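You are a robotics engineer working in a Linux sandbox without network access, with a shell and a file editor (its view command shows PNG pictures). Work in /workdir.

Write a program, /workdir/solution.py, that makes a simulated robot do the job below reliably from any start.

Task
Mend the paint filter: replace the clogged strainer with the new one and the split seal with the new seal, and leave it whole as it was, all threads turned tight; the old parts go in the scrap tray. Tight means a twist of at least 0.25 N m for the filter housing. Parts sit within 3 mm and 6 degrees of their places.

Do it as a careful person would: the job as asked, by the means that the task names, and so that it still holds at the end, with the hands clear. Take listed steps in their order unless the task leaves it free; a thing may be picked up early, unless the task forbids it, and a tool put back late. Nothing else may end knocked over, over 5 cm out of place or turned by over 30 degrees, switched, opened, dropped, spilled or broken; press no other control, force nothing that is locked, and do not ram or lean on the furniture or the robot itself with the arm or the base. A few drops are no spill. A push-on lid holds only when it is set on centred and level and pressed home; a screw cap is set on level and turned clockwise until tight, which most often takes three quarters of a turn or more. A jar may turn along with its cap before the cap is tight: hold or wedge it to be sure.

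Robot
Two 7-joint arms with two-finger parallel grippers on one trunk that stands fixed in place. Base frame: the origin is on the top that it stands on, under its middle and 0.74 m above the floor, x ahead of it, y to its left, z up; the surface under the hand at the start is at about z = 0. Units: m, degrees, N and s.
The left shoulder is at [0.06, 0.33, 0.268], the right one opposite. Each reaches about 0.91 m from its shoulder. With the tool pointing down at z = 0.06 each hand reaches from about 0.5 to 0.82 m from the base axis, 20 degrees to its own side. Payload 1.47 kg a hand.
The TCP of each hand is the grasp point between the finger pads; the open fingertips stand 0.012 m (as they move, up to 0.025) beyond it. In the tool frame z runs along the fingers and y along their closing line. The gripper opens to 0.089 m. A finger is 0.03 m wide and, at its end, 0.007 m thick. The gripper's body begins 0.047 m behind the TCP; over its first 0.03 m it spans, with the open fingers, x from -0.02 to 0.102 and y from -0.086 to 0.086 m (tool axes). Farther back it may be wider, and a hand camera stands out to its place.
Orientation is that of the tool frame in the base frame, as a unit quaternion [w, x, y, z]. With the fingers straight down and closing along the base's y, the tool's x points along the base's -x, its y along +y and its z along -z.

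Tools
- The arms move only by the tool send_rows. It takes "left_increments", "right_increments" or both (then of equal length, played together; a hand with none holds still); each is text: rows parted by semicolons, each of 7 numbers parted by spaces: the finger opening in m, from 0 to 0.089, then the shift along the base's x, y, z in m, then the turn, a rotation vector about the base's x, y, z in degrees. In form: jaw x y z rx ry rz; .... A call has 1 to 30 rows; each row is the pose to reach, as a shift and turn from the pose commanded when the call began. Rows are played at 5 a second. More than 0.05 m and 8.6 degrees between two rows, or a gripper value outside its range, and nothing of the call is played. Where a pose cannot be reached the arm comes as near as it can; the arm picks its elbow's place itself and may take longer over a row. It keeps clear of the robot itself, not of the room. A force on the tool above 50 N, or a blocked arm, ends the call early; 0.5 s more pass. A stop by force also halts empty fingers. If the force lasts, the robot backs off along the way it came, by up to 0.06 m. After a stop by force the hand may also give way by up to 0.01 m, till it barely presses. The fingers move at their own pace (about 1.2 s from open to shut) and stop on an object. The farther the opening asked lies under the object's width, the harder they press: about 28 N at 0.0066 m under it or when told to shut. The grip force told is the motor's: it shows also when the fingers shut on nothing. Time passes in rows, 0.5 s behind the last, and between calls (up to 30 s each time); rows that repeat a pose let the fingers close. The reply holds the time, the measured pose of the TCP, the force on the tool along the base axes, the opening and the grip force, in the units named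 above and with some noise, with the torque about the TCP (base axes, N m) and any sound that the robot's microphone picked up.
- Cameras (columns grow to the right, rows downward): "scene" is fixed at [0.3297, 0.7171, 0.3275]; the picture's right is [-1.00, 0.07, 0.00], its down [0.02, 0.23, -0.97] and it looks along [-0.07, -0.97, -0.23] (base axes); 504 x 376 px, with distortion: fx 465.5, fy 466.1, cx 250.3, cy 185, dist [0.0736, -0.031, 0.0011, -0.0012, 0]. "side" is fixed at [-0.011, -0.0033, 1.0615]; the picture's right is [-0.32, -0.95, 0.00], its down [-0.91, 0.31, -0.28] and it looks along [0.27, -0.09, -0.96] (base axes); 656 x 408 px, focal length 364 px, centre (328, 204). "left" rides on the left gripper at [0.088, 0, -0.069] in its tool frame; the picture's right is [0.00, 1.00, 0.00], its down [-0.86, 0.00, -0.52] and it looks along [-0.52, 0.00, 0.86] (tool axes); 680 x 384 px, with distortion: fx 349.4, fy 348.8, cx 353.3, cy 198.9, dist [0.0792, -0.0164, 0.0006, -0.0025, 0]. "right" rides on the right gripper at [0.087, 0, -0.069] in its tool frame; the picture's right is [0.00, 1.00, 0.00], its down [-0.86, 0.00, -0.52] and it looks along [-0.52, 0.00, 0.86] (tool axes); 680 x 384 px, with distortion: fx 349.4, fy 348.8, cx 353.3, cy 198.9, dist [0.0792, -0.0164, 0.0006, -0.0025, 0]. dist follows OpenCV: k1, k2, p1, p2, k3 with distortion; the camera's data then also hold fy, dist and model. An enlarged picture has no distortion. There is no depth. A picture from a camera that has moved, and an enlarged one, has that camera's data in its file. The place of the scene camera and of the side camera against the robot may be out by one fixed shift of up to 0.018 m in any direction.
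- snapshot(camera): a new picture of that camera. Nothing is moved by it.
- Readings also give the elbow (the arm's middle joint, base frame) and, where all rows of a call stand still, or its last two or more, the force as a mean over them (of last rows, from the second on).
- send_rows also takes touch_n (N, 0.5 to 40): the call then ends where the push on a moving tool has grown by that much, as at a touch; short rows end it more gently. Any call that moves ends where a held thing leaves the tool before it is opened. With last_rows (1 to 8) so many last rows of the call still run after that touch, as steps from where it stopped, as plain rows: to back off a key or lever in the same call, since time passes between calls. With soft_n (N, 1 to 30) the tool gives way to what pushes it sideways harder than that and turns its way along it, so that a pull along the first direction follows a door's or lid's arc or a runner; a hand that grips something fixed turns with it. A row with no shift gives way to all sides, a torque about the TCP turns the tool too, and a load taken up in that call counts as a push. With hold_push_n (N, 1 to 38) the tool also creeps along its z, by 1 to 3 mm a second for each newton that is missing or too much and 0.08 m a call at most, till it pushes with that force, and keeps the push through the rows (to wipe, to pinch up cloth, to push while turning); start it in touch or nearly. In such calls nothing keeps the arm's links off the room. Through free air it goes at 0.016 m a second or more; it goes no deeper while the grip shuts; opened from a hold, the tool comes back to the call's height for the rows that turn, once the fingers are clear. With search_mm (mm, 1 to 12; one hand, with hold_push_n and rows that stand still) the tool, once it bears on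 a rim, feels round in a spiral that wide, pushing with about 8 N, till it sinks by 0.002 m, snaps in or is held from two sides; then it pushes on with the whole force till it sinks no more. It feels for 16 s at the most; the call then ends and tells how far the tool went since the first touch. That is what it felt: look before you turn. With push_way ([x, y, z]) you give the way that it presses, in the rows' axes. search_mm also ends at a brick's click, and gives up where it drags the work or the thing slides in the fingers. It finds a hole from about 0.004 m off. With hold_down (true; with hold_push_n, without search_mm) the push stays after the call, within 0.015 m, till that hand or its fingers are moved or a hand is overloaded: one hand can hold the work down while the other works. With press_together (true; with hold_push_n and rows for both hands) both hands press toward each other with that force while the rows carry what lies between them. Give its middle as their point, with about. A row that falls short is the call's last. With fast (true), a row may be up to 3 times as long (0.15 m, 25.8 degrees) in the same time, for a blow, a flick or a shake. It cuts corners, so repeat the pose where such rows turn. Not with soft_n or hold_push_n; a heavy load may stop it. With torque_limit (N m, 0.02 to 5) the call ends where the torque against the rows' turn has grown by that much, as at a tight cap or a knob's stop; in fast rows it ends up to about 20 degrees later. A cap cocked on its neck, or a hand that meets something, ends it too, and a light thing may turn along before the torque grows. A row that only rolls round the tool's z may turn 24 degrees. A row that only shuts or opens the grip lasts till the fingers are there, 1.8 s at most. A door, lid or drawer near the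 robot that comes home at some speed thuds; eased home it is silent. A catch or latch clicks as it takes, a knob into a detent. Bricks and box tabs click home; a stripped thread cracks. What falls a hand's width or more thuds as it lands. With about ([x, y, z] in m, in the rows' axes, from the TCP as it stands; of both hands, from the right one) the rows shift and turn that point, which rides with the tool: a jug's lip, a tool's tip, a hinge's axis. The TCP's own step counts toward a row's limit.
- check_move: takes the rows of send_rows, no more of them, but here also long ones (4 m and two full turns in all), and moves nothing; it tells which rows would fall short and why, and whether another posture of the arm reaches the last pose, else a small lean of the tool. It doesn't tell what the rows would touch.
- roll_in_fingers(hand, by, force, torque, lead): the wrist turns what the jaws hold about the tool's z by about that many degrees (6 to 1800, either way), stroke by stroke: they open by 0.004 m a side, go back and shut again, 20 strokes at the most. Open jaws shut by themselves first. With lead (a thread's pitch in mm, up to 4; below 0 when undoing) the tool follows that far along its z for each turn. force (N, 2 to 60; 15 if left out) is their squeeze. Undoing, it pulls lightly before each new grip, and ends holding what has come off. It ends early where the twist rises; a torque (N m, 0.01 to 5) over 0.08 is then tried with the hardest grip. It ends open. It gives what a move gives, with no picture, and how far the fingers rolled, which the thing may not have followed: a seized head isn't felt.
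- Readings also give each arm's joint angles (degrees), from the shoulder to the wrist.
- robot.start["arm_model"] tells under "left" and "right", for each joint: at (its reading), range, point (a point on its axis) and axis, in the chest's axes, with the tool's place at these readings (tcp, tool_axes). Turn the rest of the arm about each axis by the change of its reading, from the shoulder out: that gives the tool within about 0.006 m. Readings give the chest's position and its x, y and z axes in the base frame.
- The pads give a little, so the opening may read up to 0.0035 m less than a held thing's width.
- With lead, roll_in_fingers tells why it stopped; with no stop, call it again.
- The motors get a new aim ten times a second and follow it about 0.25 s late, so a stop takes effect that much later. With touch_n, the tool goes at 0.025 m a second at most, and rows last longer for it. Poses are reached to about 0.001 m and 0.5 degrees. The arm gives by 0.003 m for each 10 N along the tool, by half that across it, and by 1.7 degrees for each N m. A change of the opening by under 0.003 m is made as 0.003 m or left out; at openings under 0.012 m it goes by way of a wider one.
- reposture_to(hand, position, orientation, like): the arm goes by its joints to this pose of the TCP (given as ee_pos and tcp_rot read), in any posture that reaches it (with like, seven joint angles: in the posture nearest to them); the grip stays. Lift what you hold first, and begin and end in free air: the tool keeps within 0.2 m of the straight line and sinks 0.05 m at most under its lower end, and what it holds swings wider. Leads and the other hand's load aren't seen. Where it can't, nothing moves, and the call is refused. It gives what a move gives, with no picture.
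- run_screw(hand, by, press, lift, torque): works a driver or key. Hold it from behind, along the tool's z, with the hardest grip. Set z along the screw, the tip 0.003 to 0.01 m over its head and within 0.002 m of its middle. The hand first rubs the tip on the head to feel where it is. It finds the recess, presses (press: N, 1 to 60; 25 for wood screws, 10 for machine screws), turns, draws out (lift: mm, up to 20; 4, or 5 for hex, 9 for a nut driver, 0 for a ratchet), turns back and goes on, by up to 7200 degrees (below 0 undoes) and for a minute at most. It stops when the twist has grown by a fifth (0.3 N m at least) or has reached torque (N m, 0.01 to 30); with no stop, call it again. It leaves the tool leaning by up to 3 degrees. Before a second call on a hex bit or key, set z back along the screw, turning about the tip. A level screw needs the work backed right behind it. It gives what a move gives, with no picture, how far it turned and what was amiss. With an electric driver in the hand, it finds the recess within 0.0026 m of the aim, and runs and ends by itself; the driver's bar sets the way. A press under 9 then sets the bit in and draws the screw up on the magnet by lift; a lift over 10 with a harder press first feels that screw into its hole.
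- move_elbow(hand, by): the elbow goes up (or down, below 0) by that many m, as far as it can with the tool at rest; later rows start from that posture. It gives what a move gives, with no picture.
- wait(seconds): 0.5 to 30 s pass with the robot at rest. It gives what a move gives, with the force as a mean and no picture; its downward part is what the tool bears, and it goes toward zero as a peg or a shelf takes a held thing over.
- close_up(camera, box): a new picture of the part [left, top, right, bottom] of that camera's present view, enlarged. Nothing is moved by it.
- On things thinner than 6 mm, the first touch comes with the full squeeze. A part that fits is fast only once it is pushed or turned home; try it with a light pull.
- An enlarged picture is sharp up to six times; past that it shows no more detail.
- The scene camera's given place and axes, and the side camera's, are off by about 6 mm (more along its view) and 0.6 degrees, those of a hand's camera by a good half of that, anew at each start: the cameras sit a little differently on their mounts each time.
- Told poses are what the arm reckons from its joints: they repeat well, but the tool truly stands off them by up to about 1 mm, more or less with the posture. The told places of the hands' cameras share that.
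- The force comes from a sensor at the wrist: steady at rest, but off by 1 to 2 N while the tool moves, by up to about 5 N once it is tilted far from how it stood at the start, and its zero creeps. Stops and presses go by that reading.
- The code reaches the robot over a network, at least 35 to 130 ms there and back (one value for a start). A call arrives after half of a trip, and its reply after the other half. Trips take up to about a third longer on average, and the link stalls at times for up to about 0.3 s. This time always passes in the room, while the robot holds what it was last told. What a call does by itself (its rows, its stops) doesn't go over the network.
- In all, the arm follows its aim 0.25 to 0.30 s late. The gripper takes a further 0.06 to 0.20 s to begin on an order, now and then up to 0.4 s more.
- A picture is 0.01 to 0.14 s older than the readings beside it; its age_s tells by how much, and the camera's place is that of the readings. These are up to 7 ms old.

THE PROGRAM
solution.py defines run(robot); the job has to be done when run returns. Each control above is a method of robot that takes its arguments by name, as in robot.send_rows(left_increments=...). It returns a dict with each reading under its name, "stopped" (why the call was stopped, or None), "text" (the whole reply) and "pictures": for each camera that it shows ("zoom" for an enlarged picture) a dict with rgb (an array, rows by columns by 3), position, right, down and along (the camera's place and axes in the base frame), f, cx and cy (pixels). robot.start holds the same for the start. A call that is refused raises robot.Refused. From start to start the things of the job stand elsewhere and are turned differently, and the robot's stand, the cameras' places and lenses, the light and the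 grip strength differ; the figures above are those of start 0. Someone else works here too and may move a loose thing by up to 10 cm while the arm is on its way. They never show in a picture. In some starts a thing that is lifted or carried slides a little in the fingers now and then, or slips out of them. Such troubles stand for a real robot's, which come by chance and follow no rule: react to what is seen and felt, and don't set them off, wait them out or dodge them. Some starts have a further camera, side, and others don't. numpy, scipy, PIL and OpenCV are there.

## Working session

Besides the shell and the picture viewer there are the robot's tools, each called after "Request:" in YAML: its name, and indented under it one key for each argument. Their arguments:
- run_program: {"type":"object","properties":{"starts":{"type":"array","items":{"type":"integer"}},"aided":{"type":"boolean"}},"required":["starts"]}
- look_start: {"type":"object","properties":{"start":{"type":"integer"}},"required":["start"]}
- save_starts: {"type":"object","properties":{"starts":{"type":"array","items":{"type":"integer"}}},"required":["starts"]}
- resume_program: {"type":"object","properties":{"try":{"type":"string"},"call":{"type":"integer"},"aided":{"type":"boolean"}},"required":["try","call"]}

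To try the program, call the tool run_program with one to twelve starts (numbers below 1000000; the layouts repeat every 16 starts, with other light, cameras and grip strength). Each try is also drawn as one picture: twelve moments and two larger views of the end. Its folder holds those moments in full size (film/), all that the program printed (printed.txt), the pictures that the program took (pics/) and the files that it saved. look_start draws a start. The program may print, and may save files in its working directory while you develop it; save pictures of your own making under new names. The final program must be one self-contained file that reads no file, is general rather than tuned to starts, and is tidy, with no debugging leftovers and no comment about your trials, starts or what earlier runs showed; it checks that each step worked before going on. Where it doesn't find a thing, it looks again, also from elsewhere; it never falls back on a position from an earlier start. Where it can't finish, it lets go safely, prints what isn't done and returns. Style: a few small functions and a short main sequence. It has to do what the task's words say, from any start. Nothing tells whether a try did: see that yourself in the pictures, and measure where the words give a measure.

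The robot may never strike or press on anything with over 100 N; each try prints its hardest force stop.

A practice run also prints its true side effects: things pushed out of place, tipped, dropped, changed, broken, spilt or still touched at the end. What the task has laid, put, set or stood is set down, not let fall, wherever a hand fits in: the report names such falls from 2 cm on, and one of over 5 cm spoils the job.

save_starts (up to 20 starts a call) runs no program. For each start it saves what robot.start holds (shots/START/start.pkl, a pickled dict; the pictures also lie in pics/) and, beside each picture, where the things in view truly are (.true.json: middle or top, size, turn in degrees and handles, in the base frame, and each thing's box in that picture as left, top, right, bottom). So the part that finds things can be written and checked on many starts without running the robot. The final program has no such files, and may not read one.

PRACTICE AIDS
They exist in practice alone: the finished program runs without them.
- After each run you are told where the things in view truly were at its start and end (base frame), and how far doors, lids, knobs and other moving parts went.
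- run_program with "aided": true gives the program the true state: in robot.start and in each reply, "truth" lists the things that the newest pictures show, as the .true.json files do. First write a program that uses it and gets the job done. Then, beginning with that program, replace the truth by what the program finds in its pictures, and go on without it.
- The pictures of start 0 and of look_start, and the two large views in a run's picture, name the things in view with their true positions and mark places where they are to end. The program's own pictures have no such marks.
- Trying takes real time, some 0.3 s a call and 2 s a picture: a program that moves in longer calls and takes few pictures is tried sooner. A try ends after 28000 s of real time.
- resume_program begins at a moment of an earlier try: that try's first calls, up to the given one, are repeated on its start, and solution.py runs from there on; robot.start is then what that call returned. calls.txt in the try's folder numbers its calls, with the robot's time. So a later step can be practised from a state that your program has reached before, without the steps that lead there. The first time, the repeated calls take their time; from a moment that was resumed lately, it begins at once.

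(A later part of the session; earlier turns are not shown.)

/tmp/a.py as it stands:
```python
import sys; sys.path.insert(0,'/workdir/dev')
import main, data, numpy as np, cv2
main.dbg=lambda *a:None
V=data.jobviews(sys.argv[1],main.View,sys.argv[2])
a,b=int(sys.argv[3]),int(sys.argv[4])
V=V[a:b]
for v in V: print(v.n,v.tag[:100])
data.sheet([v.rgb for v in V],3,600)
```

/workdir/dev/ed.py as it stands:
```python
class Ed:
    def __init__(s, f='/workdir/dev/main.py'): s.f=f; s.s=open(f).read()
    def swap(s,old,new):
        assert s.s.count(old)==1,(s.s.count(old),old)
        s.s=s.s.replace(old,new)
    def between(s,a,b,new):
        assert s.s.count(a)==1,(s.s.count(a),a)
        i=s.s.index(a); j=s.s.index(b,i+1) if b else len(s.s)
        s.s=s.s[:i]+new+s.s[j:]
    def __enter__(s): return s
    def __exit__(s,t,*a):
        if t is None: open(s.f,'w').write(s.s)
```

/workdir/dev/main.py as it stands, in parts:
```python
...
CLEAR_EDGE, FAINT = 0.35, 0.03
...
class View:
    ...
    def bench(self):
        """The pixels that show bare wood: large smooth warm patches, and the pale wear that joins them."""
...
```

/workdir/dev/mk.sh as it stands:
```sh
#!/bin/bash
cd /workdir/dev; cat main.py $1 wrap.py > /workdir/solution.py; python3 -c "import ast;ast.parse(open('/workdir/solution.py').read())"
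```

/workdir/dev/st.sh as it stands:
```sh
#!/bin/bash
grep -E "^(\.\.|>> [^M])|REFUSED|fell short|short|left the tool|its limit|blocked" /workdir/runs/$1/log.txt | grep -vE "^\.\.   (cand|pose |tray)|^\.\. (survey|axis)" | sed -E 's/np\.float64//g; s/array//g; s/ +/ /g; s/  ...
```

Request:
run_program:
  starts: [78]
  aided: true

```text
start 78: the program ran to its end; ended at 4743 s after 3297 calls; force stops 0; side effects: pf keeper on the floor; picture: runs/025_start78/film.png
truly, at the start (base frame, m): new seal middle [0.556, 0.144, 0.005], turned -56.0 degrees; new strainer middle [0.335, -0.177, 0.035], turned -99.0 degrees; filter housing middle [0.52, 0.05, 0.117], turned 0.0 degrees; split seal middle [0.52, 0.05, 0.056], turned 0.0 degrees; scrap tray top [0.18, -0.04, 0.004], turned 0.0 degrees; leaflet middle [0.421, 0.341, 0.133], turned -1.0 degrees; scrap tray middle [0.18, -0.04, 0.018], turned 0.0 degrees
truly, at the end (base frame, m): filter core middle [0.52, 0.05, 0.104], turned 0.0 degrees; new seal middle [0.556, 0.144, 0.005], turned -56.0 degrees; new strainer middle [0.335, -0.177, 0.035], turned -99.0 degrees; filter housing middle [0.381, -0.071, 0.057], turned -117.0 degrees; clogged strainer middle [0.52, 0.05, 0.106], turned 0.0 degrees; split seal middle [0.52, 0.05, 0.056], turned 0.0 degrees; scrap tray top [0.188, -0.051, 0.004], turned 7.0 degrees; scrap tray middle [0.188, -0.051, 0.018], turned 7.0 degrees
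Stopped: the retainer could not be put in its place. Not done: park the retainer, scrap the clogged strainer, park the core, scrap the split seal, insert the new seal, insert the core, insert the new strainer, insert the retainer, screw on the housing
```

```bash
cd /workdir; grep -E "sight|^.. axis" runs/025_start78/log.txt | cut -c1-200; dev/st.sh 025_start78 170 | grep -vE "poses|^.. far|tray|sight|ratio|let go .* True" | head -60
```

```text
..   sight [-0.4941 -0.0941  0.4187  0.0309  1.205  -0.9137 -0.9218  0.8177  0.7536
.. axis [0.5203 0.0506 0.06  ] bias [-0.0037  0.0023  0.    ] T[0.52, 0.05, 0.117]t0
..   sight [-0.1194  0.0624  1.6253  3.5693 -0.1153 -0.2132  0.1993  0.0892  0.0545
.. axis [0.5202 0.0508 0.06  ] bias [-0.0037  0.0023  0.    ] T[0.52, 0.05, 0.117]t0
.. STEP housing take_off
.. grasp housing True off [-0.332 -0.0324 -0.3 ]
.. INJECTED [ 0.4126 -0.0413 0.2894]
.. slipped housing [ 0.4126 -0.0413 0.2894]
.. near housing 0.4253 [ 0.3804 -0.0476 0.0279] 87.894 -143.4031 T[0.379, -0.049, 0.025]t90
.. grasp housing True off [ 0.3041 -0.4942 -0.1335]
.. tip housing 88 0.0786 0.0081
.. touch housing 5.9752
.. near housing 0.5303 [ 0.3681 -0.0227 0.055 ] 0.0 0.0 T[0.368, -0.024, 0.057]t0
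.. grasp housing True off [0.0349 0.2863 0.5 ]
.. touch housing 0.4
.. STEP retainer park
.. grasp retainer True off [ 0.368 0.2676 -0.1 ]
.. INJECTED [0.4375 0.0608 0.2271]
.. slipped retainer [0.4375 0.0608 0.2271]
.. near retainer 0.047 [ 0.2219 -0.1 0.0538] 97.571 -89.4253 T[0.52, 0.05, 0.152]t0?
.. near retainer 0.0312 [ 0.1092 -0.0093 0.0395] 72.6391 -178.8637 T[0.52, 0.05, 0.152]t0?
.. near retainer 0.0208 [ 0.1037 -0.0185 0.0287] 120.5866 -2.5367 T[0.52, 0.05, 0.152]t0?
.. near retainer 0.0446 [ 0.1641 -0.1004 0.0523] 96.7619 -91.5586 T[0.52, 0.05, 0.152]t0?
.. near retainer 0.0363 [ 0.2584 0.0059 -0.0017] 70.9088 -164.1606 T[0.52, 0.05, 0.152]t0?
.. near retainer 0.0431 [0.1114 0.0097 0.0435] 74.3146 168.8594 T[0.52, 0.05, 0.152]t0?
.. weak retainer 0.047 [ 0.2219 -0.1 0.0538]
.. grasp retainer False off [-0.0424 -0.1642 0.1059]
.. near retainer 0.0443 [0.1145 0.0111 0.0473] 70.4717 167.5342 T[0.52, 0.05, 0.152]t0?
.. near retainer 0.0655 [ 0.1135 -0.083 0.0547] 73.9641 179.2766 T[0.52, 0.05, 0.152]t0?
.. near retainer 0.0271 [ 0.1064 -0.0027 0.0319] 61.6011 177.2846 T[0.52, 0.05, 0.152]t0?
.. near retainer 0.045 [ 0.2594 -0.0879 0.0022] 105.3404 -11.2286 T[0.52, 0.05, 0.152]t0?
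#603 reposture_to {'hand': 'left', 'position': [0.05500000000000013, -0.15499999999999947, 0.42], 'like': [90.60010073400922, 4.608233340725538, 0.0, 79.75830740586892, 0
.. near retainer 0.0405 [ 0.2566 0.0082 -0.0018] 111.1577 22.3914 T[0.52, 0.05, 0.152]t0?
.. near retainer 0.0401 [ 0.2578 0.0071 -0.0058] 70.5062 -161.2576 T[0.52, 0.05, 0.152]t0?
.. weak retainer 0.0655 [ 0.1135 -0.083 0.0547]
.. grasp retainer False off [ 0.568 0.1199 -0.576 ]
.. near retainer 0.0479 [ 0.2595 -0.0892 -0.0073] 68.7521 174.8374 T[0.52, 0.05, 0.152]t0?
.. near retainer 0.0693 [ 0.112 -0.0877 0.05 ] 70.6183 -177.4838 T[0.52, 0.05, 0.152]t0?
.. near retainer 0.0434 [0.112 0.0089 0.0464] 109.7564 -7.0102 T[0.52, 0.05, 0.152]t0?
.. near retainer 0.0673 [ 0.1257 -0.0949 0.0547] 84.9396 -93.9554 T[0.52, 0.05, 0.152]t0?
#843 reposture_to {'hand': 'left', 'position': [0.05500000000000013, -0.15499999999999947, 0.42], 'like': [90.60010073400922, 4.608233340725538, 0.0, 79.75830740586892, 0
.. near retainer 0.0373 [ 0.2562 -0.0832 0.0051] 74.1678 -1.3914 T[0.52, 0.05, 0.152]t0?
#877 reposture_to {'hand': 'left', 'position': [0.1450000000000002, -0.15499999999999947, 0.42], 'like': [80.0694121065322, 6.224869500930373, 0.0, 77.75321238743255, 0.0
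.. near retainer 0.0381 [0.2566 0.0097 0.0021] 110.1694 17.4343 T[0.52, 0.05, 0.152]t0?
.. weak retainer 0.0479 [ 0.2595 -0.0892 -0.0073]
.. grasp retainer False off [-0.1096 -0.1343 27.9896]
.. near retainer 0.045 [0.1138 0.0073 0.0522] 109.5753 -5.6609 T[0.52, 0.05, 0.152]t0?
.. near retainer 0.0667 [ 0.1141 -0.0868 0.0514] 69.7774 -171.0 T[0.52, 0.05, 0.152]t0?
.. near retainer 0.0345 [0.0981 0.006 0.0186] 124.8357 -2.2576 T[0.52, 0.05, 0.152]t0?
.. near retainer 0.0469 [ 0.2263 -0.0999 0.0531] 94.787 -91.4538 T[0.52, 0.05, 0.152]t0?
#1079 reposture_to {'hand': 'left', 'position': [0.05500000000000013, -0.15499999999999947, 0.42], 'like': [90.60010073400922, 4.608233340725538, 0.0, 79.75830740586892, 
.. near retainer 0.0404 [ 0.2562 -0.088 0.0035] 110.073 -2.9376 T[0.52, 0.05, 0.152]t0?
.. near retainer 0.0411 [0.2574 0.012 0.0044] 108.6607 22.7238 T[0.52, 0.05, 0.152]t0?
.. weak retainer 0.045 [0.1138 0.0073 0.0522]
.. grasp retainer False off [0.4241 0.2206 0.4671]
.. near retainer 0.1857 [ 0.1365 -0.116 0.0318] 80.1141 -85.3516 T[0.52, 0.05, 0.152]t0?
.. near retainer 0.1147 [ 0.2634 -0.0935 0.0163] 102.4932 -5.6416 T[0.52, 0.05, 0.152]t0?
.. near retainer 0.0581 [ 0.262 -0.0445 0.0109] 72.5293 3.4438 T[0.52, 0.05, 0.152]t0?
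.. near retainer 0.0265 [ 0.1187 -0.0101 0.0465] 66.2344 96.6946 T[0.52, 0.05, 0.152]t0?
#1316 reposture_to {'hand': 'left', 'position': [0.05500000000000013, -0.15499999999999947, 0.42], 'like': [90.60010073400922, 4.608233340725538, 0.0, 79.75830740586892, 
.. near retainer 0.0581 [ 0.262 -0.0425 0.0149] 74.4196 4.2146 T[0.52, 0.05, 0.152]t0?
#1356 reposture_to {'hand': 'left', 'position': [0.09000000000000016, -0.15499999999999947, 0.42], 'like': [86.46802379457236, 4.798425405262583, 0.0, 79.52450106371953, 
.. near retainer 0.0433 [ 0.2588 -0.0239 0.0081] 73.0741 7.5904 T[0.52, 0.05, 0.152]t0?
.. weak retainer 0.1857 [ 0.1365 -0.116 0.0318]
```

View /workdir/runs/025_start78/film.png

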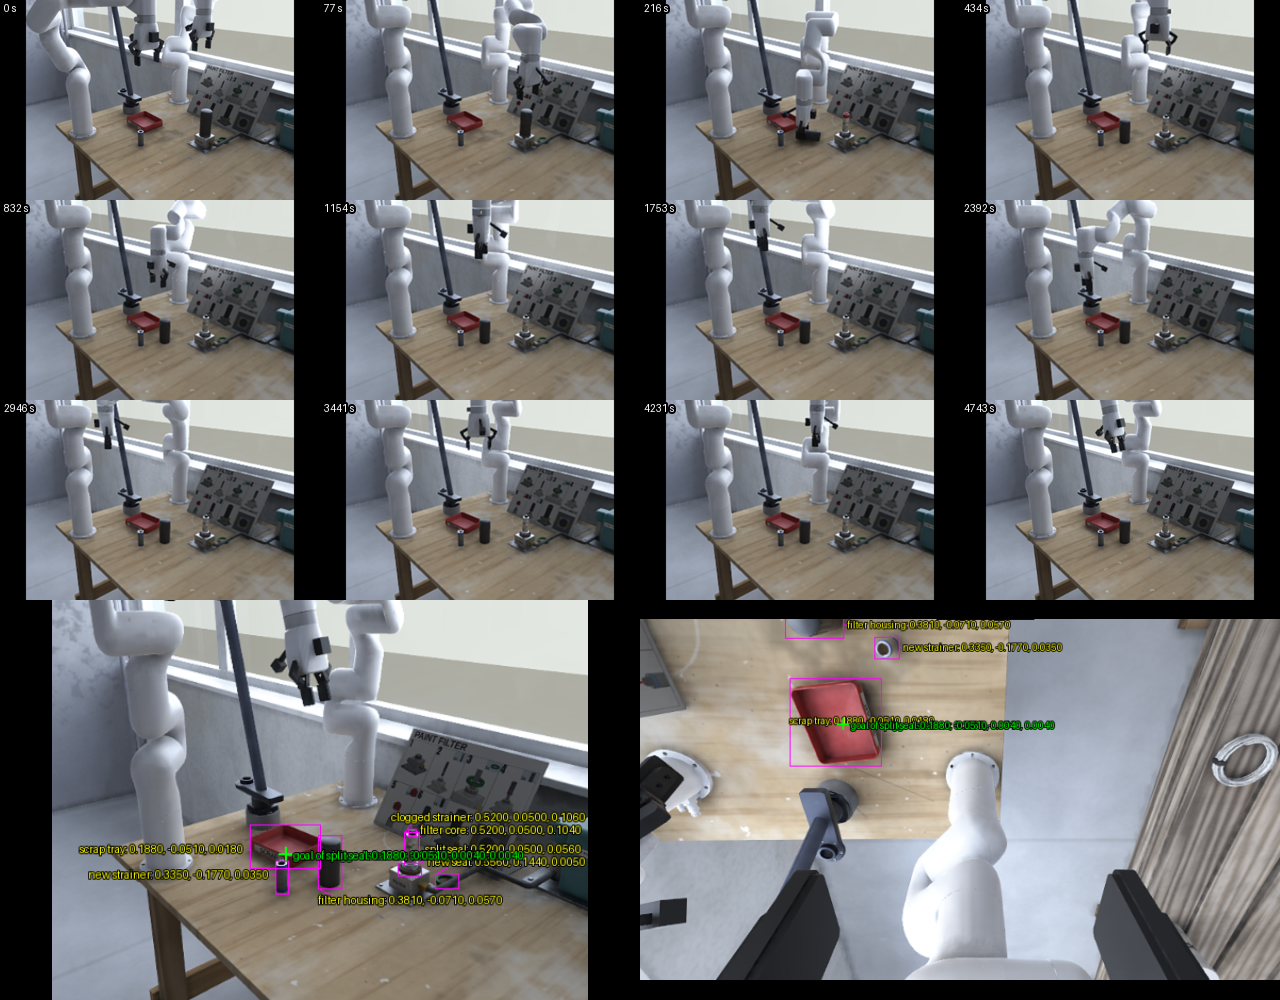

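```bash
cd /workdir/dev && python3 - <<'E'
from ed import Ed
with Ed() as e:
    e.swap("    if find.score < FAINT:\n","    if find.score < FAINT or len(bench.guesses) > 4:\n")
E
./mk.sh slipper.py; du -sh ../runs; df -h /workdir | tail -1
```

```text
3.5G	../runs
/dev/vda        252G  5.0G   77G   7% /
```

Request:
run_program:
  starts: [80,81,82,83,84,85]
  aided: true

```text
start 80: the program ran to its end; ended at 3009 s after 1597 calls; force stops 0; side effects: pf old seal was dropped, not set down; pf scrap was dropped, not set down; picture: runs/026_start80/film.png
truly, at the start (base frame, m): new seal middle [0.158, -0.12, 0.005], turned -99.0 degrees; new strainer middle [0.338, -0.218, 0.035], turned -60.0 degrees; filter housing middle [0.25, -0.22, 0.117], turned -90.0 degrees; split seal middle [0.25, -0.22, 0.056], turned -90.0 degrees; scrap tray top [0.16, 0.12, 0.004], turned -90.0 degrees; leaflet middle [0.538, 0.039, 0.133], turned -93.0 degrees
truly, at the end (base frame, m): new seal middle [0.25, -0.22, 0.056], turned -123.0 degrees; new strainer middle [0.249, -0.22, 0.106], turned -127.0 degrees; filter retainer middle [0.25, -0.22, 0.152], turned 134.0 degrees; filter housing middle [0.25, -0.22, 0.117], turned -53.0 degrees; clogged strainer middle [0.149, 0.079, 0.017], turned -106.0 degrees; split seal middle [0.119, 0.068, 0.038], turned 55.0 degrees; scrap tray top [0.176, 0.108, 0.004], turned -93.0 degrees

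start 81: the program ran to its end; ended at 1136 s after 525 calls; force stops 0; side effects: none; picture: runs/026_start81/film.png
truly, at the start (base frame, m): new seal middle [0.585, -0.059, 0.005], turned 26.0 degrees; new strainer middle [0.349, 0.003, 0.035], turned -29.0 degrees; filter housing middle [0.57, 0.05, 0.117], turned 0.0 degrees; split seal middle [0.57, 0.05, 0.056], turned 0.0 degrees; scrap tray top [0.23, -0.04, 0.004], turned 0.0 degrees; leaflet middle [0.721, 0.194, 0.235], turned -36.0 degrees
truly, at the end (base frame, m): new seal middle [0.57, 0.051, 0.056], turned 153.0 degrees; filter housing middle [0.57, 0.05, 0.117], turned -135.0 degrees; clogged strainer middle [0.18, -0.008, 0.039], turned -61.0 degrees; split seal middle [0.266, -0.043, 0.009], turned 118.0 degrees; scrap tray top [0.23, -0.04, 0.004], turned 0.0 degrees; leaflet middle [0.721, 0.194, 0.235], turned -36.0 degrees

start 82: the program ran to its end; ended at 2829 s after 1573 calls; force stops 0; side effects: none; picture: runs/026_start82/film.png
truly, at the start (base frame, m): new seal middle [0.456, 0.297, 0.005], turned 96.0 degrees; new strainer middle [0.476, 0.183, 0.035], turned -28.0 degrees; filter housing middle [0.375, 0.092, 0.117], turned -135.0 degrees; split seal middle [0.375, 0.092, 0.056], turned -135.0 degrees; scrap tray top [0.551, 0.396, 0.004], turned -135.0 degrees; scrap tray middle [0.551, 0.396, 0.018], turned -135.0 degrees
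truly, at the end (base frame, m): new seal middle [0.374, 0.093, 0.056], turned 74.0 degrees; new strainer middle [0.375, 0.093, 0.106], turned 7.0 degrees; filter retainer middle [0.374, 0.094, 0.152], turned 106.0 degrees; filter housing middle [0.375, 0.092, 0.117], turned 87.0 degrees; clogged strainer middle [0.553, 0.443, 0.039], turned 44.0 degrees; split seal middle [0.528, 0.375, 0.009], turned 87.0 degrees; scrap tray top [0.551, 0.396, 0.004], turned -135.0 degrees

start 83: the program ran to its end; ended at 1511 s after 687 calls; force stops 0; side effects: pf old mesh was dropped, not set down; picture: runs/026_start83/film.png
truly, at the start (base frame, m): new seal middle [0.283, -0.075, 0.005], turned -53.0 degrees; new strainer middle [0.157, -0.093, 0.035], turned -43.0 degrees; filter housing middle [0.25, -0.22, 0.117], turned -90.0 degrees; split seal middle [0.25, -0.22, 0.056], turned -90.0 degrees; scrap tray top [0.16, 0.12, 0.004], turned -90.0 degrees; leaflet middle [0.496, -0.028, 0.133], turned -89.0 degrees; scrap tray middle [0.16, 0.12, 0.018], turned -90.0 degrees
truly, at the end (base frame, m): new seal middle [0.249, -0.22, 0.056], turned -7.0 degrees; new strainer middle [0.251, -0.221, 0.106], turned 83.0 degrees; filter housing middle [0.25, -0.22, 0.117], turned 79.0 degrees; clogged strainer middle [0.192, 0.164, 0.039], turned -6.0 degrees; split seal middle [0.157, 0.086, 0.009], turned -178.0 degrees; scrap tray top [0.16, 0.12, 0.004], turned -90.0 degrees

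start 84: the program ran to its end; ended at 1505 s after 665 calls; force stops 0; side effects: none; picture: runs/026_start84/film.png
truly, at the start (base frame, m): new seal middle [0.514, 0.173, 0.005], turned 148.0 degrees; new strainer middle [0.415, 0.195, 0.035], turned 124.0 degrees; filter housing middle [0.375, 0.092, 0.117], turned -135.0 degrees; split seal middle [0.375, 0.092, 0.056], turned -135.0 degrees; scrap tray top [0.38, 0.379, 0.004], turned -35.0 degrees; scrap tray middle [0.38, 0.379, 0.018], turned -35.0 degrees
truly, at the end (base frame, m): new seal middle [0.374, 0.093, 0.056], turned 110.0 degrees; new strainer middle [0.375, 0.092, 0.106], turned -172.0 degrees; filter retainer middle [0.375, 0.093, 0.152], turned 50.0 degrees; filter housing middle [0.375, 0.092, 0.117], turned 14.0 degrees; clogged strainer middle [0.326, 0.378, 0.039], turned -73.0 degrees; split seal middle [0.405, 0.358, 0.009], turned 91.0 degrees; scrap tray top [0.38, 0.379, 0.004], turned -35.0 degrees

start 85: the program ran to its end; ended at 2793 s after 1798 calls; force stops 0; side effects: none; picture: runs/026_start85/film.png
truly, at the start (base frame, m): new seal middle [0.282, 0.211, 0.005], turned -27.0 degrees; new strainer middle [0.528, 0.148, 0.035], turned -92.0 degrees; filter housing middle [0.375, 0.092, 0.117], turned -135.0 degrees; split seal middle [0.375, 0.092, 0.056], turned -135.0 degrees; scrap tray top [0.424, 0.398, 0.004], turned -25.0 degrees; scrap tray middle [0.424, 0.398, 0.018], turned -25.0 degrees; leaflet middle [0.645, 0.071, 0.133], turned -134.0 degrees
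truly, at the end (base frame, m): filter core middle [0.342, -0.207, 0.008], turned -55.0 degrees; new seal middle [0.374, 0.091, 0.056], turned -65.0 degrees; new strainer middle [0.528, 0.148, 0.035], turned -92.0 degrees; filter retainer middle [0.263, -0.061, 0.011], turned -117.0 degrees; filter housing middle [0.199, 0.047, 0.057], turned 161.0 degrees; clogged strainer middle [0.37, 0.386, 0.039], turned 132.0 degrees; split seal middle [0.452, 0.386, 0.009], turned 20.0 degrees; scrap tray top [0.424, 0.398, 0.004], turned -25.0 degrees
Stopped: the core was not found. Not done: insert the core, insert the new strainer, insert the retainer, screw on the housing
```

```bash
cd /workdir; cat > dev/dg.sh <<'E'
#!/bin/bash
# digest of the steps with trouble only
/workdir/dev/st.sh $1 ${2:-130} | grep -vE "poses|^.. far|tray|sight|ratio|let go .* True|locate" | sed -E 's/^\.\. //; s/off \[.*//; s/([0-9]\.[0-9]{3})[0-9]/\1/g; s/([0-9]{2}\.)[0-9]{3}/\1/g' | awk '/^STEP/{if(bad)printf "%s",buf; buf="";bad=0} {if($0~/^slipped|^touch/){}else if($0~/^grasp .* True/)sub(/\n$/," G\n",buf); else buf=buf $0 "\n"; if($0~/INJECTED|slipped|False|searched|Stopped|near|REFUSED|short/)bad=1} END{if(bad)printf "%s",buf}'
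E
chmod +x dev/dg.sh; for s in 80 85; do echo == $s; dev/dg.sh 026_start$s; done
```

```text
== 80
STEP housing take_off G
INJECTED [ 0.263 -0.141 0.289]
near housing 0.330 [ 0.247 -0.223 0.119] 0.0 0.0 T[0.249, -0.225, 0.129]t4 G
STEP retainer park
grasp retainer False 
near retainer 0.551 [ 0.411 -0.037 0.014] 87. 102. T[0.411, -0.036, 0.014]t90 G
tip retainer 40 0.030 0.303
INJECTED [0.339 0.070 0.227]
near retainer 0.829 [0.398 0.054 0.014] 178. 104. T[0.4, 0.053, 0.011]t180 G
tip retainer 73 0.023 1.389
near retainer 0.851 [0.328 0.036 0.014] 176. 125. T[0.329, 0.035, 0.011]t180 G
tip retainer 72 0.023 1.352
near retainer 0.629 [0.335 0.058 0.015] 92. -113. T[0.335, 0.055, 0.014]t90 G
tip retainer -17 0.029 1.226
near retainer 0.577 [ 0.197 -0.030 0.015] 95. 22. T[0.201, -0.031, 0.014]t90 G
tip retainer -20 0.029 1.234
near retainer 0.582 [ 0.198 -0.037 0.014] 92. 18. T[0.202, -0.038, 0.014]t90 G
tip retainer -17 0.030 1.203
near retainer 0.587 [ 0.195 -0.029 0.015] 92. 21. T[0.199, -0.029, 0.014]t90 G
tip retainer -17 0.029 1.232
near retainer 0.585 [ 0.196 -0.031 0.015] 92. 22. T[0.199, -0.031, 0.014]t90
grasp retainer False 
near retainer 0.601 [ 0.151 -0.013 0.015 ] 95. 87. T[0.152, -0.012, 0.014]t90 G
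tip retainer 73 0.023 0.315
near retainer 1.080 [0.335 0.057 0.008 ] 0.0 0.0 T[0.336, 0.057, 0.011]t0 G
STEP split seal scrap G
INJECTED [0.162 0.084 0.224]
near split seal 1.248 [0.195 0.070 0.004] 0.0 0.0 T[0.195, 0.07, 0.009]t180
grasp split seal False 
near split seal 1.144 [0.193 0.070 0.004] 0.0 0.0 T[0.195, 0.069, 0.009]t180
grasp split seal False 
near split seal 1.138 [0.193 0.070 0.004] 0.0 0.0 T[0.195, 0.069, 0.009]t180 G
#705 t=1414.0 send_rows ['0.0000 0.0000 0.0000 0.1980 0.0676 -0.5691 -0.2107 /21'] p=[0.194, 0.070, 0.142] F=[0.4, -0.4,
near split seal 0.228 [0.120 0.070 0.022] 48. -154. T[0.116, 0.07, 0.038]t11
near split seal 0.109 [0.198 0.19 0.020] 89. -92. T[0.116, 0.07, 0.038]t11
near split seal 0.149 [0.107 0.150 0.016] 83. -3.840 T[0.116, 0.07, 0.038]t11
#848 reposture_to {'hand': 'left', 'position': [-0.0149999999999993, -0.1499999999999947, 0.22], 'like': [98.5598229357, 3.6
#849 reposture_to {'hand': 'left', 'position': [-0.0149999999999993, -0.1499999999999947, 0.22], 'like': [98.0601832495, 3.6
#853 reposture_to {'hand': 'left', 'position': [-0.0149999999999993, -0.1499999999999947, 0.22], 'like': [98.5440627544, 3.5
near split seal 0.0 [-0.016 -0.070 0.041] 69. 125. T[0.116, 0.07, 0.038]t11
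near split seal 0.053 [0.020 0.005 0.023] 57. 166. T[0.116, 0.07, 0.038]t11
near split seal 0.080 [0.169 0.191 0.022] 86. 87. T[0.116, 0.07, 0.038]t11
weak split seal 0.228 [0.120 0.070 0.022]
grasp split seal False 
near split seal 0.237 [0.120 0.069 0.023] 47. -160. T[0.116, 0.07, 0.038]t11
near split seal 0.135 [0.109 0.154 0.027 ] 86. 170. T[0.116, 0.07, 0.038]t11
near split seal 0.104 [0.215 0.183 0.026] 88. 94. T[0.116, 0.07, 0.038]t11
#1062 reposture_to {'hand': 'left', 'position': [0.00500000000000088, -0.1449999999999946, 0.22], 'like': [96.4708712468, 2.
#1069 reposture_to {'hand': 'left', 'position': [0.00500000000000088, -0.1449999999999946, 0.22], 'like': [96.8470372795, 2.
near split seal 0.000 [-0.004 -0.069 0.026] 65. 113. T[0.116, 0.07, 0.038]t11
near split seal 0.043 [ 0.028 -0.008 0.039] 54. 156. T[0.116, 0.07, 0.038]t11
near split seal 0.105 [0.177 0.190 0.020] 89. 88. T[0.116, 0.07, 0.038]t11
weak split seal 0.135 [0.109 0.154 0.027 ]
grasp split seal False 
near split seal 0.240 [0.124 0.067 0.023 ] 48. -156. T[0.119, 0.068, 0.038]t11
near split seal 0.136 [0.112 0.146 0.025] 88. -2.059 T[0.119, 0.068, 0.038]t11
near split seal 0.107 [0.219 0.181 0.026] 89. -88. T[0.119, 0.068, 0.038]t11
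#1299 reposture_to {'hand': 'left', 'position': [0.00500000000000088, -0.1449999999999946, 0.22], 'like': [96.8470372795, 2.
#1303 reposture_to {'hand': 'left', 'position': [0.00500000000000088, -0.1449999999999946, 0.22], 'like': [96.9617816089, 2.
#1304 reposture_to {'hand': 'left', 'position': [0.00500000000000088, -0.1449999999999946, 0.22], 'like': [96.4708712468, 2.
near split seal 0.0 [ 0.004 -0.073 0.031 ] 89. -24. T[0.119, 0.068, 0.038]t11
near split seal 0.045 [ 0.031 -0.004 0.040] 55. 156. T[0.119, 0.068, 0.038]t11
near split seal 0.089 [0.176 0.188 0.024] 88. -96. T[0.119, 0.068, 0.038]t11
weak split seal 0.240 [0.124 0.067 0.023 ]
STEP housing screw_on G
INJECTED [ 0.254 -0.188 0.29 ]
near housing 0.489 [ 0.302 -0.059 0.026] 88. 64. T[0.303, -0.059, 0.025]t90 G
tip housing 74 0.080 0.007
near housing 0.339 [ 0.289 -0.044 0.055 ] 0.0 0.0 T[0.29, -0.045, 0.057]t0 G G
tight 1093.0 True
== 85
STEP housing take_off G
INJECTED [0.200 0.05 0.211]
near housing 0.488 [0.128 0.076 0.027] 87. 158. T[0.128, 0.076, 0.025]t90 G
tip housing 72 0.058 0.007
near housing 0.363 [ 0.248 -0.045 0.055 ] 0.0 0.0 T[0.25, -0.045, 0.057]t0 G
STEP core park G
INJECTED [ 0.199 -0.170 0.220]
near core 0.713 [ 0.190 -0.231 0.010] 86. 81. T[0.192, -0.232, 0.008]t90 G
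tip core 72 0.070 0.002
near core 0.992 [ 0.217 -0.172 0.047 ] 0.0 0.0 T[0.218, -0.173, 0.048]t180 G
STEP core insert G
INJECTED [ 0.239 -0.108 0.290]
near core 0.326 [ 0.341 -0.208 0.009 ] 88. -145. T[0.344, -0.209, 0.008]t90
near core 0.018 [0.349 0.405 0.034] 47. -70.06 T[0.344, -0.209, 0.008]t90?
near core 0.031 [0.348 0.4 0.044] 31. -14. T[0.344, -0.209, 0.008]t90?
near core 0.038 [0.376 0.085 0.090] 22. -67. T[0.344, -0.209, 0.008]t90
near core 0.097 [ 0.367 -0.181 0.012] 84. 46. T[0.344, -0.209, 0.008]t90
near core 0.059 [ 0.429 -0.015 0.070] 0.780 117. T[0.344, -0.209, 0.008]t90
weak core 0.326 [ 0.341 -0.208 0.009 ]
grasp core False 
near core 0.310 [ 0.342 -0.208 0.009] 87. -146. T[0.344, -0.209, 0.008]t90
near core 0.025 [0.348 0.398 0.041] 31. -35. T[0.344, -0.209, 0.008]t90?
near core 0.025 [0.348 0.405 0.041 ] 25. -40. T[0.344, -0.209, 0.008]t90?
near core 0.036 [0.378 0.085 0.090] 23. -65. T[0.344, -0.209, 0.008]t90
#803 reposture_to {'hand': 'left', 'position': [0.1200000000000019, -0.1499999999999947, 0.42], 'like': [82.9101507177, 4.32
near core 0.339 [ 0.342 -0.208 0.008] 89. -144. T[0.344, -0.209, 0.008]t90
near core 0.048 [0.319 0.085 0.046] 19. -30. T[0.344, -0.209, 0.008]t90
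weak core 0.339 [ 0.342 -0.208 0.008]
grasp core False 
near core 0.324 [ 0.342 -0.208 0.010] 86. -145. T[0.344, -0.209, 0.008]t90
near core 0.026 [0.348 0.404 0.041] 25. -35. T[0.344, -0.209, 0.008]t90?
near core 0.027 [0.35 0.404 0.045] 25. -35. T[0.344, -0.209, 0.008]t90?
near core 0.041 [0.376 0.084 0.091] 24. -72. T[0.344, -0.209, 0.008]t90
#1041 reposture_to {'hand': 'left', 'position': [0.1200000000000019, -0.1499999999999947, 0.42], 'like': [82.9101507177, 4.3
#1042 reposture_to {'hand': 'left', 'position': [0.1200000000000019, -0.1499999999999947, 0.42], 'like': [82.3874294751, 4.3
#1043 reposture_to {'hand': 'left', 'position': [0.1200000000000019, -0.1499999999999947, 0.42], 'like': [82.3970622227, 4.3
near core 0.307 [ 0.335 -0.205 0.023] 66. 47. T[0.344, -0.209, 0.008]t90
near core 0.252 [ 0.239 -0.473 0.033] 50. 90. T[0.344, -0.209, 0.008]t90
weak core 0.252 [ 0.239 -0.473 0.033]
grasp core False 
near core 0.324 [ 0.341 -0.208 0.009] 88. 35. T[0.344, -0.209, 0.008]t90
near core 0.053 [0.371 0.089 0.083] 21. -138. T[0.344, -0.209, 0.008]t90
near core 0.049 [0.319 0.085 0.048] 18. -28. T[0.344, -0.209, 0.008]t90
near core 0.057 [0.456 0.016 0.024] 71. 52. T[0.344, -0.209, 0.008]t90
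#1274 reposture_to {'hand': 'left', 'position': [-0.0249999999999994, -0.174999999999995, 0.42], 'like': [99.3175488697, 10.
near core 0.029 [ 0.4 -0.030 0.027 ] 65. 143. T[0.344, -0.209, 0.008]t90
near core 0.057 [ 0.429 -0.014 0.07 ] 2.729 -76. T[0.344, -0.209, 0.008]t90
weak core 0.324 [ 0.341 -0.208 0.009] G
near core 0.323 [ 0.332 -0.203 0.023] 67. 47. T[0.342, -0.207, 0.008]t90
near core 0.040 [0.371 0.086 0.085] 24. -117. T[0.342, -0.207, 0.008]t90
near core 0.025 [0.348 0.405 0.040] 24. -36. T[0.342, -0.207, 0.008]t90?
near core 0.265 [ 0.239 -0.462 0.036] 54. 88. T[0.342, -0.207, 0.008]t90
#1497 reposture_to {'hand': 'left', 'position': [0.02500000000000105, -0.1599999999999948, 0.42], 'like': [94.0987201597, 5.
near core 0.126 [ 0.351 -0.193 0.011] 85. 40. T[0.342, -0.207, 0.008]t90
near core 0.046 [0.320 0.085 0.047] 18. -29. T[0.342, -0.207, 0.008]t90
weak core 0.265 [ 0.239 -0.462 0.036]
grasp core False 
near core 0.355 [ 0.340 -0.207 0.009] 88. -145. T[0.342, -0.207, 0.008]t90
near core 0.040 [0.377 0.084 0.092] 24. -70. T[0.342, -0.207, 0.008]t90
near core 0.047 [0.319 0.085 0.047] 18. -28. T[0.342, -0.207, 0.008]t90
near core 0.059 [ 0.429 -0.014 0.069] 1.931 -67. T[0.342, -0.207, 0.008]t90
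#1734 reposture_to {'hand': 'left', 'position': [-0.0249999999999994, -0.174999999999995, 0.42], 'like': [99.3175488697, 10.
near core 0.029 [ 0.399 -0.029 0.027] 64. 144. T[0.342, -0.207, 0.008]t90
#1787 reposture_to {'hand': 'left', 'position': [-0.0399999999999995, -0.1549999999999947, 0.22], 'like': [101.6339918846, 5
near core 0.160 [-0.080 0.129 0.037] 43. -69. T[0.342, -0.207, 0.008]t90
>> Stopped: the core was not found. Not done: insert the core, insert the new strainer, insert the retainer, screw on the housing
```

```bash
cd /workdir && for s in 81 82 83 84; do echo == $s; dev/dg.sh 026_start$s | grep -v reposture; done; dev/st.sh 026_start85 | grep -A2 "weak core" | grep -v near
```

```text
== 81
STEP new seal insert G
INJECTED [0.570 0.050 0.213]
near new seal 1.286 [0.668 0.009 0.004] 0.0 0.0 T[0.668, 0.009, 0.005]t0 G
STEP retainer insert G
INJECTED [0.555 0.057 0.227 ]
near retainer 0.852 [0.482 0.048 0.014] 178. -63. T[0.482, 0.047, 0.011]t180 G
tip retainer 73 0.023 1.392
near retainer 0.610 [0.522 0.324 0.014] 91. 61. T[0.524, 0.326, 0.014]t90 G
tip retainer 73 0.023 0.323
near retainer 1.067 [0.524 0.315 0.008 ] 0.0 0.0 T[0.525, 0.314, 0.011]t0 G
STEP housing screw_on G
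INJECTED [0.569 0.050 0.290]
near housing 0.496 [0.570 0.051 0.119] 0.0 0.0 T[0.57, 0.05, 0.121]t0 G G
tight 1081.0 True
== 82
STEP housing take_off G
INJECTED [0.299 0.250 0.29 ]
near housing 0.480 [0.185 0.206 0.025] 90. -158. T[0.185, 0.205, 0.025]t90 G
tip housing -16 0.035 1.204
near housing 0.423 [ 0.255 -0.009 0.026] 91. 52. T[0.257, -0.009, 0.024]t90 G
tip housing 90 0.055 0.023
#196 t=343.4 send_rows ['0.0000 0.0000 0.0000 0.2410 -0.0500 0.1022 0.1638 /26'] p=[0.255, -0.009, 0.085] F=[-0.4, -0.1,
near housing 0.393 [ 0.241 -0.002 0.026] 88. 55. T[0.242, -0.002, 0.025]t90 G
tip housing 89 0.077 0.007
near housing 0.298 [ 0.249 -0.024 0.055 ] 0.0 0.0 T[0.25, -0.025, 0.057]t0 G
STEP core park G
INJECTED [ 0.279 -0.090 0.210]
near core 0.730 [ 0.278 -0.090 0.047 ] 0.0 0.0 T[0.279, -0.091, 0.048]t0 G
STEP core insert G
INJECTED [0.342 0.031 0.289]
near core 0.700 [ 0.312 -0.102 0.009] 88. -92. T[0.312, -0.104, 0.008]t90 G
tip core 77 0.068 0.008
#473 t=951.1 repo left p=[0.192, -0.086, 0.253] F=[-4.1, -0.7, -3.5] Tz=-0.05 gap=0.0 g=22.1 heard: thud, thud | stopped (left h
near core 0.716 [ 0.252 -0.063 0.008] 89. 22. T[0.253, -0.064, 0.008]t90 G
tip core 76 0.068 0.002
near core 0.732 [ 0.222 -0.100 0.047 ] 0.0 0.0 T[0.222, -0.102, 0.048]t0 G
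#560 t=1114.2 repo left p=[0.360, 0.058, 0.290] F=[-1.1, 0.0, -1.0] Tz=-0.03 gap=0.0 g=21.1 heard: thud | stopped (left hand): 
near core 0.044 [ 0.421 -0.175 0.047] 17. 159. T[0.377, 0.033, 0.032]t114
near core 0.131 [0.376 0.033 0.033] 62. -138. T[0.377, 0.033, 0.032]t114
near core 0.036 [0.378 0.087 0.086] 18. -70. T[0.377, 0.033, 0.032]t114
near core 0.138 [0.377 0.033 0.033] 61. -137. T[0.377, 0.033, 0.032]t114
near core 0.181 [ 0.428 -0.378 0.033] 55. 141. T[0.377, 0.033, 0.032]t114
near core 0.068 [0.375 0.029 0.039] 41. -136. T[0.377, 0.033, 0.032]t114
weak core 0.181 [ 0.428 -0.378 0.033]
grasp core False 
near core 0.112 [0.377 0.032 0.030] 61. -138. T[0.377, 0.033, 0.032]t114
near core 0.037 [0.376 0.085 0.089] 22. -89. T[0.377, 0.033, 0.032]t114
near core 0.081 [ 0.451 -0.265 0.046 ] 21. 117. T[0.377, 0.033, 0.032]t114?
near core 0.040 [0.278 0.257 0.046] 6.019 78. T[0.377, 0.033, 0.032]t114
near core 0.065 [0.377 0.029 0.047] 1.826 -92. T[0.377, 0.033, 0.032]t114
near core 0.273 [ 0.244 -0.464 0.039] 44. 91. T[0.377, 0.033, 0.032]t114?
weak core 0.273 [ 0.244 -0.464 0.039]
grasp core False 
near core 0.133 [0.377 0.033 0.032] 61. -137. T[0.377, 0.033, 0.032]t114
near core 0.048 [0.373 0.088 0.080] 24. -109. T[0.377, 0.033, 0.032]t114
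near core 0.055 [0.377 0.029 0.046] 3.264 -111. T[0.377, 0.033, 0.032]t114
near core 0.113 [0.377 0.033 0.033] 62. -137. T[0.377, 0.033, 0.032]t114
near core 0.104 [ 0.289 -0.442 0.044] 31. -59. T[0.377, 0.033, 0.032]t114
near core 0.127 [0.377 0.033 0.032] 61. -137. T[0.377, 0.033, 0.032]t114
weak core 0.133 [0.377 0.033 0.032] G
tip core 47 0.093 0.004
near core 0.716 [ 0.277 -0.094 0.047 ] 0.0 0.0 T[0.277, -0.095, 0.048]t180 G
STEP new strainer insert G
INJECTED [0.377 0.096 0.264 ]
near new strainer 0.551 [0.528 0.250 0.016] 84. 49. T[0.528, 0.249, 0.013]t90 G
tip new strainer 80 0.049 0.004
#1397 t=2367.9 send_rows ['0.0000 0.0000 0.0000 -0.1390 0.2111 0.2676 -0.0022 /28', 4] p=[0.199, -0.110, 0.264] F=[0.1, 0
near new strainer 0.285 [ 0.216 -0.104 0.035 ] 0.0 0.0 T[0.216, -0.106, 0.035]t0 G
STEP housing screw_on G
INJECTED [0.347 0.150 0.290]
near housing 0.429 [0.304 0.291 0.026] 88. 105. T[0.304, 0.291, 0.025]t90 G
tip housing 74 0.080 0.009
near housing 0.310 [ 0.252 -0.023 0.055 ] 0.0 0.0 T[0.252, -0.024, 0.057]t0 G G
tight 1083.0 True
== 83
STEP retainer park G
INJECTED [0.300 0.030 0.178]
near retainer 1.009 [0.317 0.037 0.008 ] 0.0 0.0 T[0.317, 0.038, 0.011]t0 G
STEP clogged strainer scrap G
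INJECTED [0.191 0.165 0.263]
near clogged strainer 0.521 [0.190 0.164 0.035 ] 0.0 0.0 T[0.19, 0.165, 0.039]t0 G
tip clogged strainer -15 0.072 0.006
near clogged strainer 0.608 [ 0.218 -0.110 0.035 ] 0.0 0.0 T[0.218, -0.111, 0.035]t0 G
STEP split seal scrap G
INJECTED [ 0.194 -0.037 0.223]
near split seal 0.428 [ 0.183 -0.091 0.027] 67. 6.879 T[0.184, -0.092, 0.026]t113 G
tip split seal 42 0.028 0.190
near split seal 0.742 [ 0.265 -0.007 0.004] 0.0 0.0 T[0.265, -0.007, 0.007]t175? G
STEP new seal insert G
INJECTED [ 0.283 -0.074 0.103]
near new seal 1.295 [ 0.281 -0.073 0.004] 0.0 0.0 T[0.281, -0.074, 0.005]t0 G
STEP core insert G
INJECTED [0.300 0.128 0.213]
near core 1.075 [0.301 0.129 0.047 ] 0.0 0.0 T[0.301, 0.13, 0.048]t0 G
STEP new strainer insert G
INJECTED [ 0.202 -0.155 0.263]
near new strainer 0.631 [ 0.135 -0.065 0.015] 87. -52. T[0.135, -0.064, 0.013]t90 G
tip new strainer 72 0.051 0.006
near new strainer 0.305 [ 0.293 -0.062 0.035 ] 0.0 0.0 T[0.295, -0.062, 0.036]t177? G
STEP retainer insert G
INJECTED [ 0.250 -0.220 0.226]
near retainer 0.943 [ 0.252 -0.221 0.149 ] 0.0 0.0 T[0.252, -0.221, 0.152]t0 G
== 84
STEP clogged strainer scrap G
INJECTED [0.375 0.093 0.214]
near clogged strainer 0.455 [0.375 0.093 0.106 ] 0.0 0.0 T[0.375, 0.092, 0.106]t0 G
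STEP core park G
#192 t=367.4 send_rows ['0.0000 -0.0000 0.0000 -0.0400 -0.1144 0.0055 -0.0548 /9', 4] p=[0.259, -0.110, 0.126] F=[0.3, -
near core 0.744 [ 0.251 -0.169 0.009] 88. 82. T[0.251, -0.17, 0.008]t90 G
tip core 73 0.050 0.005
near core 1.101 [0.591 0.352 0.047 ] 0.0 0.0 T[0.59, 0.352, 0.048]t180 G
STEP split seal scrap G
INJECTED [0.375 0.093 0.183]
near split seal 0.606 [0.374 0.094 0.055] 0.0 0.0 T[0.374, 0.093, 0.056]t0 G
STEP core insert G
searched core [-1.773 -0.786 0.1 ]
STEP retainer insert G
INJECTED [0.318 0.177 0.227]
near retainer 0.842 [0.292 0.216 0.014] 175. -156. T[0.291, 0.216, 0.011]t180 G
tip retainer 71 0.024 1.351
near retainer 0.556 [0.496 0.198 0.015] 92. -106. T[0.496, 0.194, 0.014]t90 G
tip retainer 73 0.023 0.343
near retainer 1.014 [ 0.222 -0.150 0.008 ] 0.0 0.0 T[0.222, -0.151, 0.011]t0 G
STEP housing screw_on G
INJECTED [0.324 0.066 0.289]
near housing 0.539 [0.182 0.014 0.026] 88. -163. T[0.181, 0.013, 0.025]t90 G
tip housing 74 0.035 0.002
near housing 0.483 [ 0.269 -0.044 0.055 ] 0.0 0.0 T[0.269, -0.045, 0.057]t0 G G
tight 1079.0 True
.. weak core 0.326 [ 0.3419 -0.2086 0.009 ]
.. poses core 58 [(-81, -30, 1.982), (-79, -15, 2.025), (-79, -30, 2.045)]
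.. grasp core False off [-0.375 -0.2101 99.3572]
--
.. weak core 0.3397 [ 0.3423 -0.2086 0.0087]
.. poses core 58 [(94, -15, 2.277), (95, -15, 2.283), (-80, -30, 2.514)]
.. grasp core False off [-0.0824 -0.1071 32.9784]
--
.. weak core 0.2526 [ 0.2397 -0.473 0.0335]
.. poses core 48 [(-13, 30, 3.305), (-13, 45, 3.463), (-13, 30, 3.507)]
.. grasp core False off [-2.9346 -1.6163 86.5545]
--
.. weak core 0.3248 [ 0.3414 -0.2089 0.0091]
.. poses core 58 [(96, -15, 2.294), (94, -15, 2.334), (-80, -30, 2.542)]
.. grasp core True off [ 0.433 -0.4546 4.3784]
--
.. weak core 0.2659 [ 0.2395 -0.4625 0.0363]
.. poses core 48 [(-15, 30, 3.54), (-15, 30, 3.596), (-15, 45, 3.633)]
.. grasp core False off [ -2.8591 -3.1966 104.7218]
```

```bash
cd /workdir && python3 /tmp/a.py 026_start85 'near core 0.326' 0 6 | tail -2
```

```text
451 near core 0.326 [ 0.3419 -0.2086  0.009 ] 88.9025 -145.5414 T[0.344, -0.209, 0.008]t90
454 near core 0.326 [ 0.3419 -0.2086  0.009 ] 88.9025 -145.5414 T[0.344, -0.209, 0.008]t90
```

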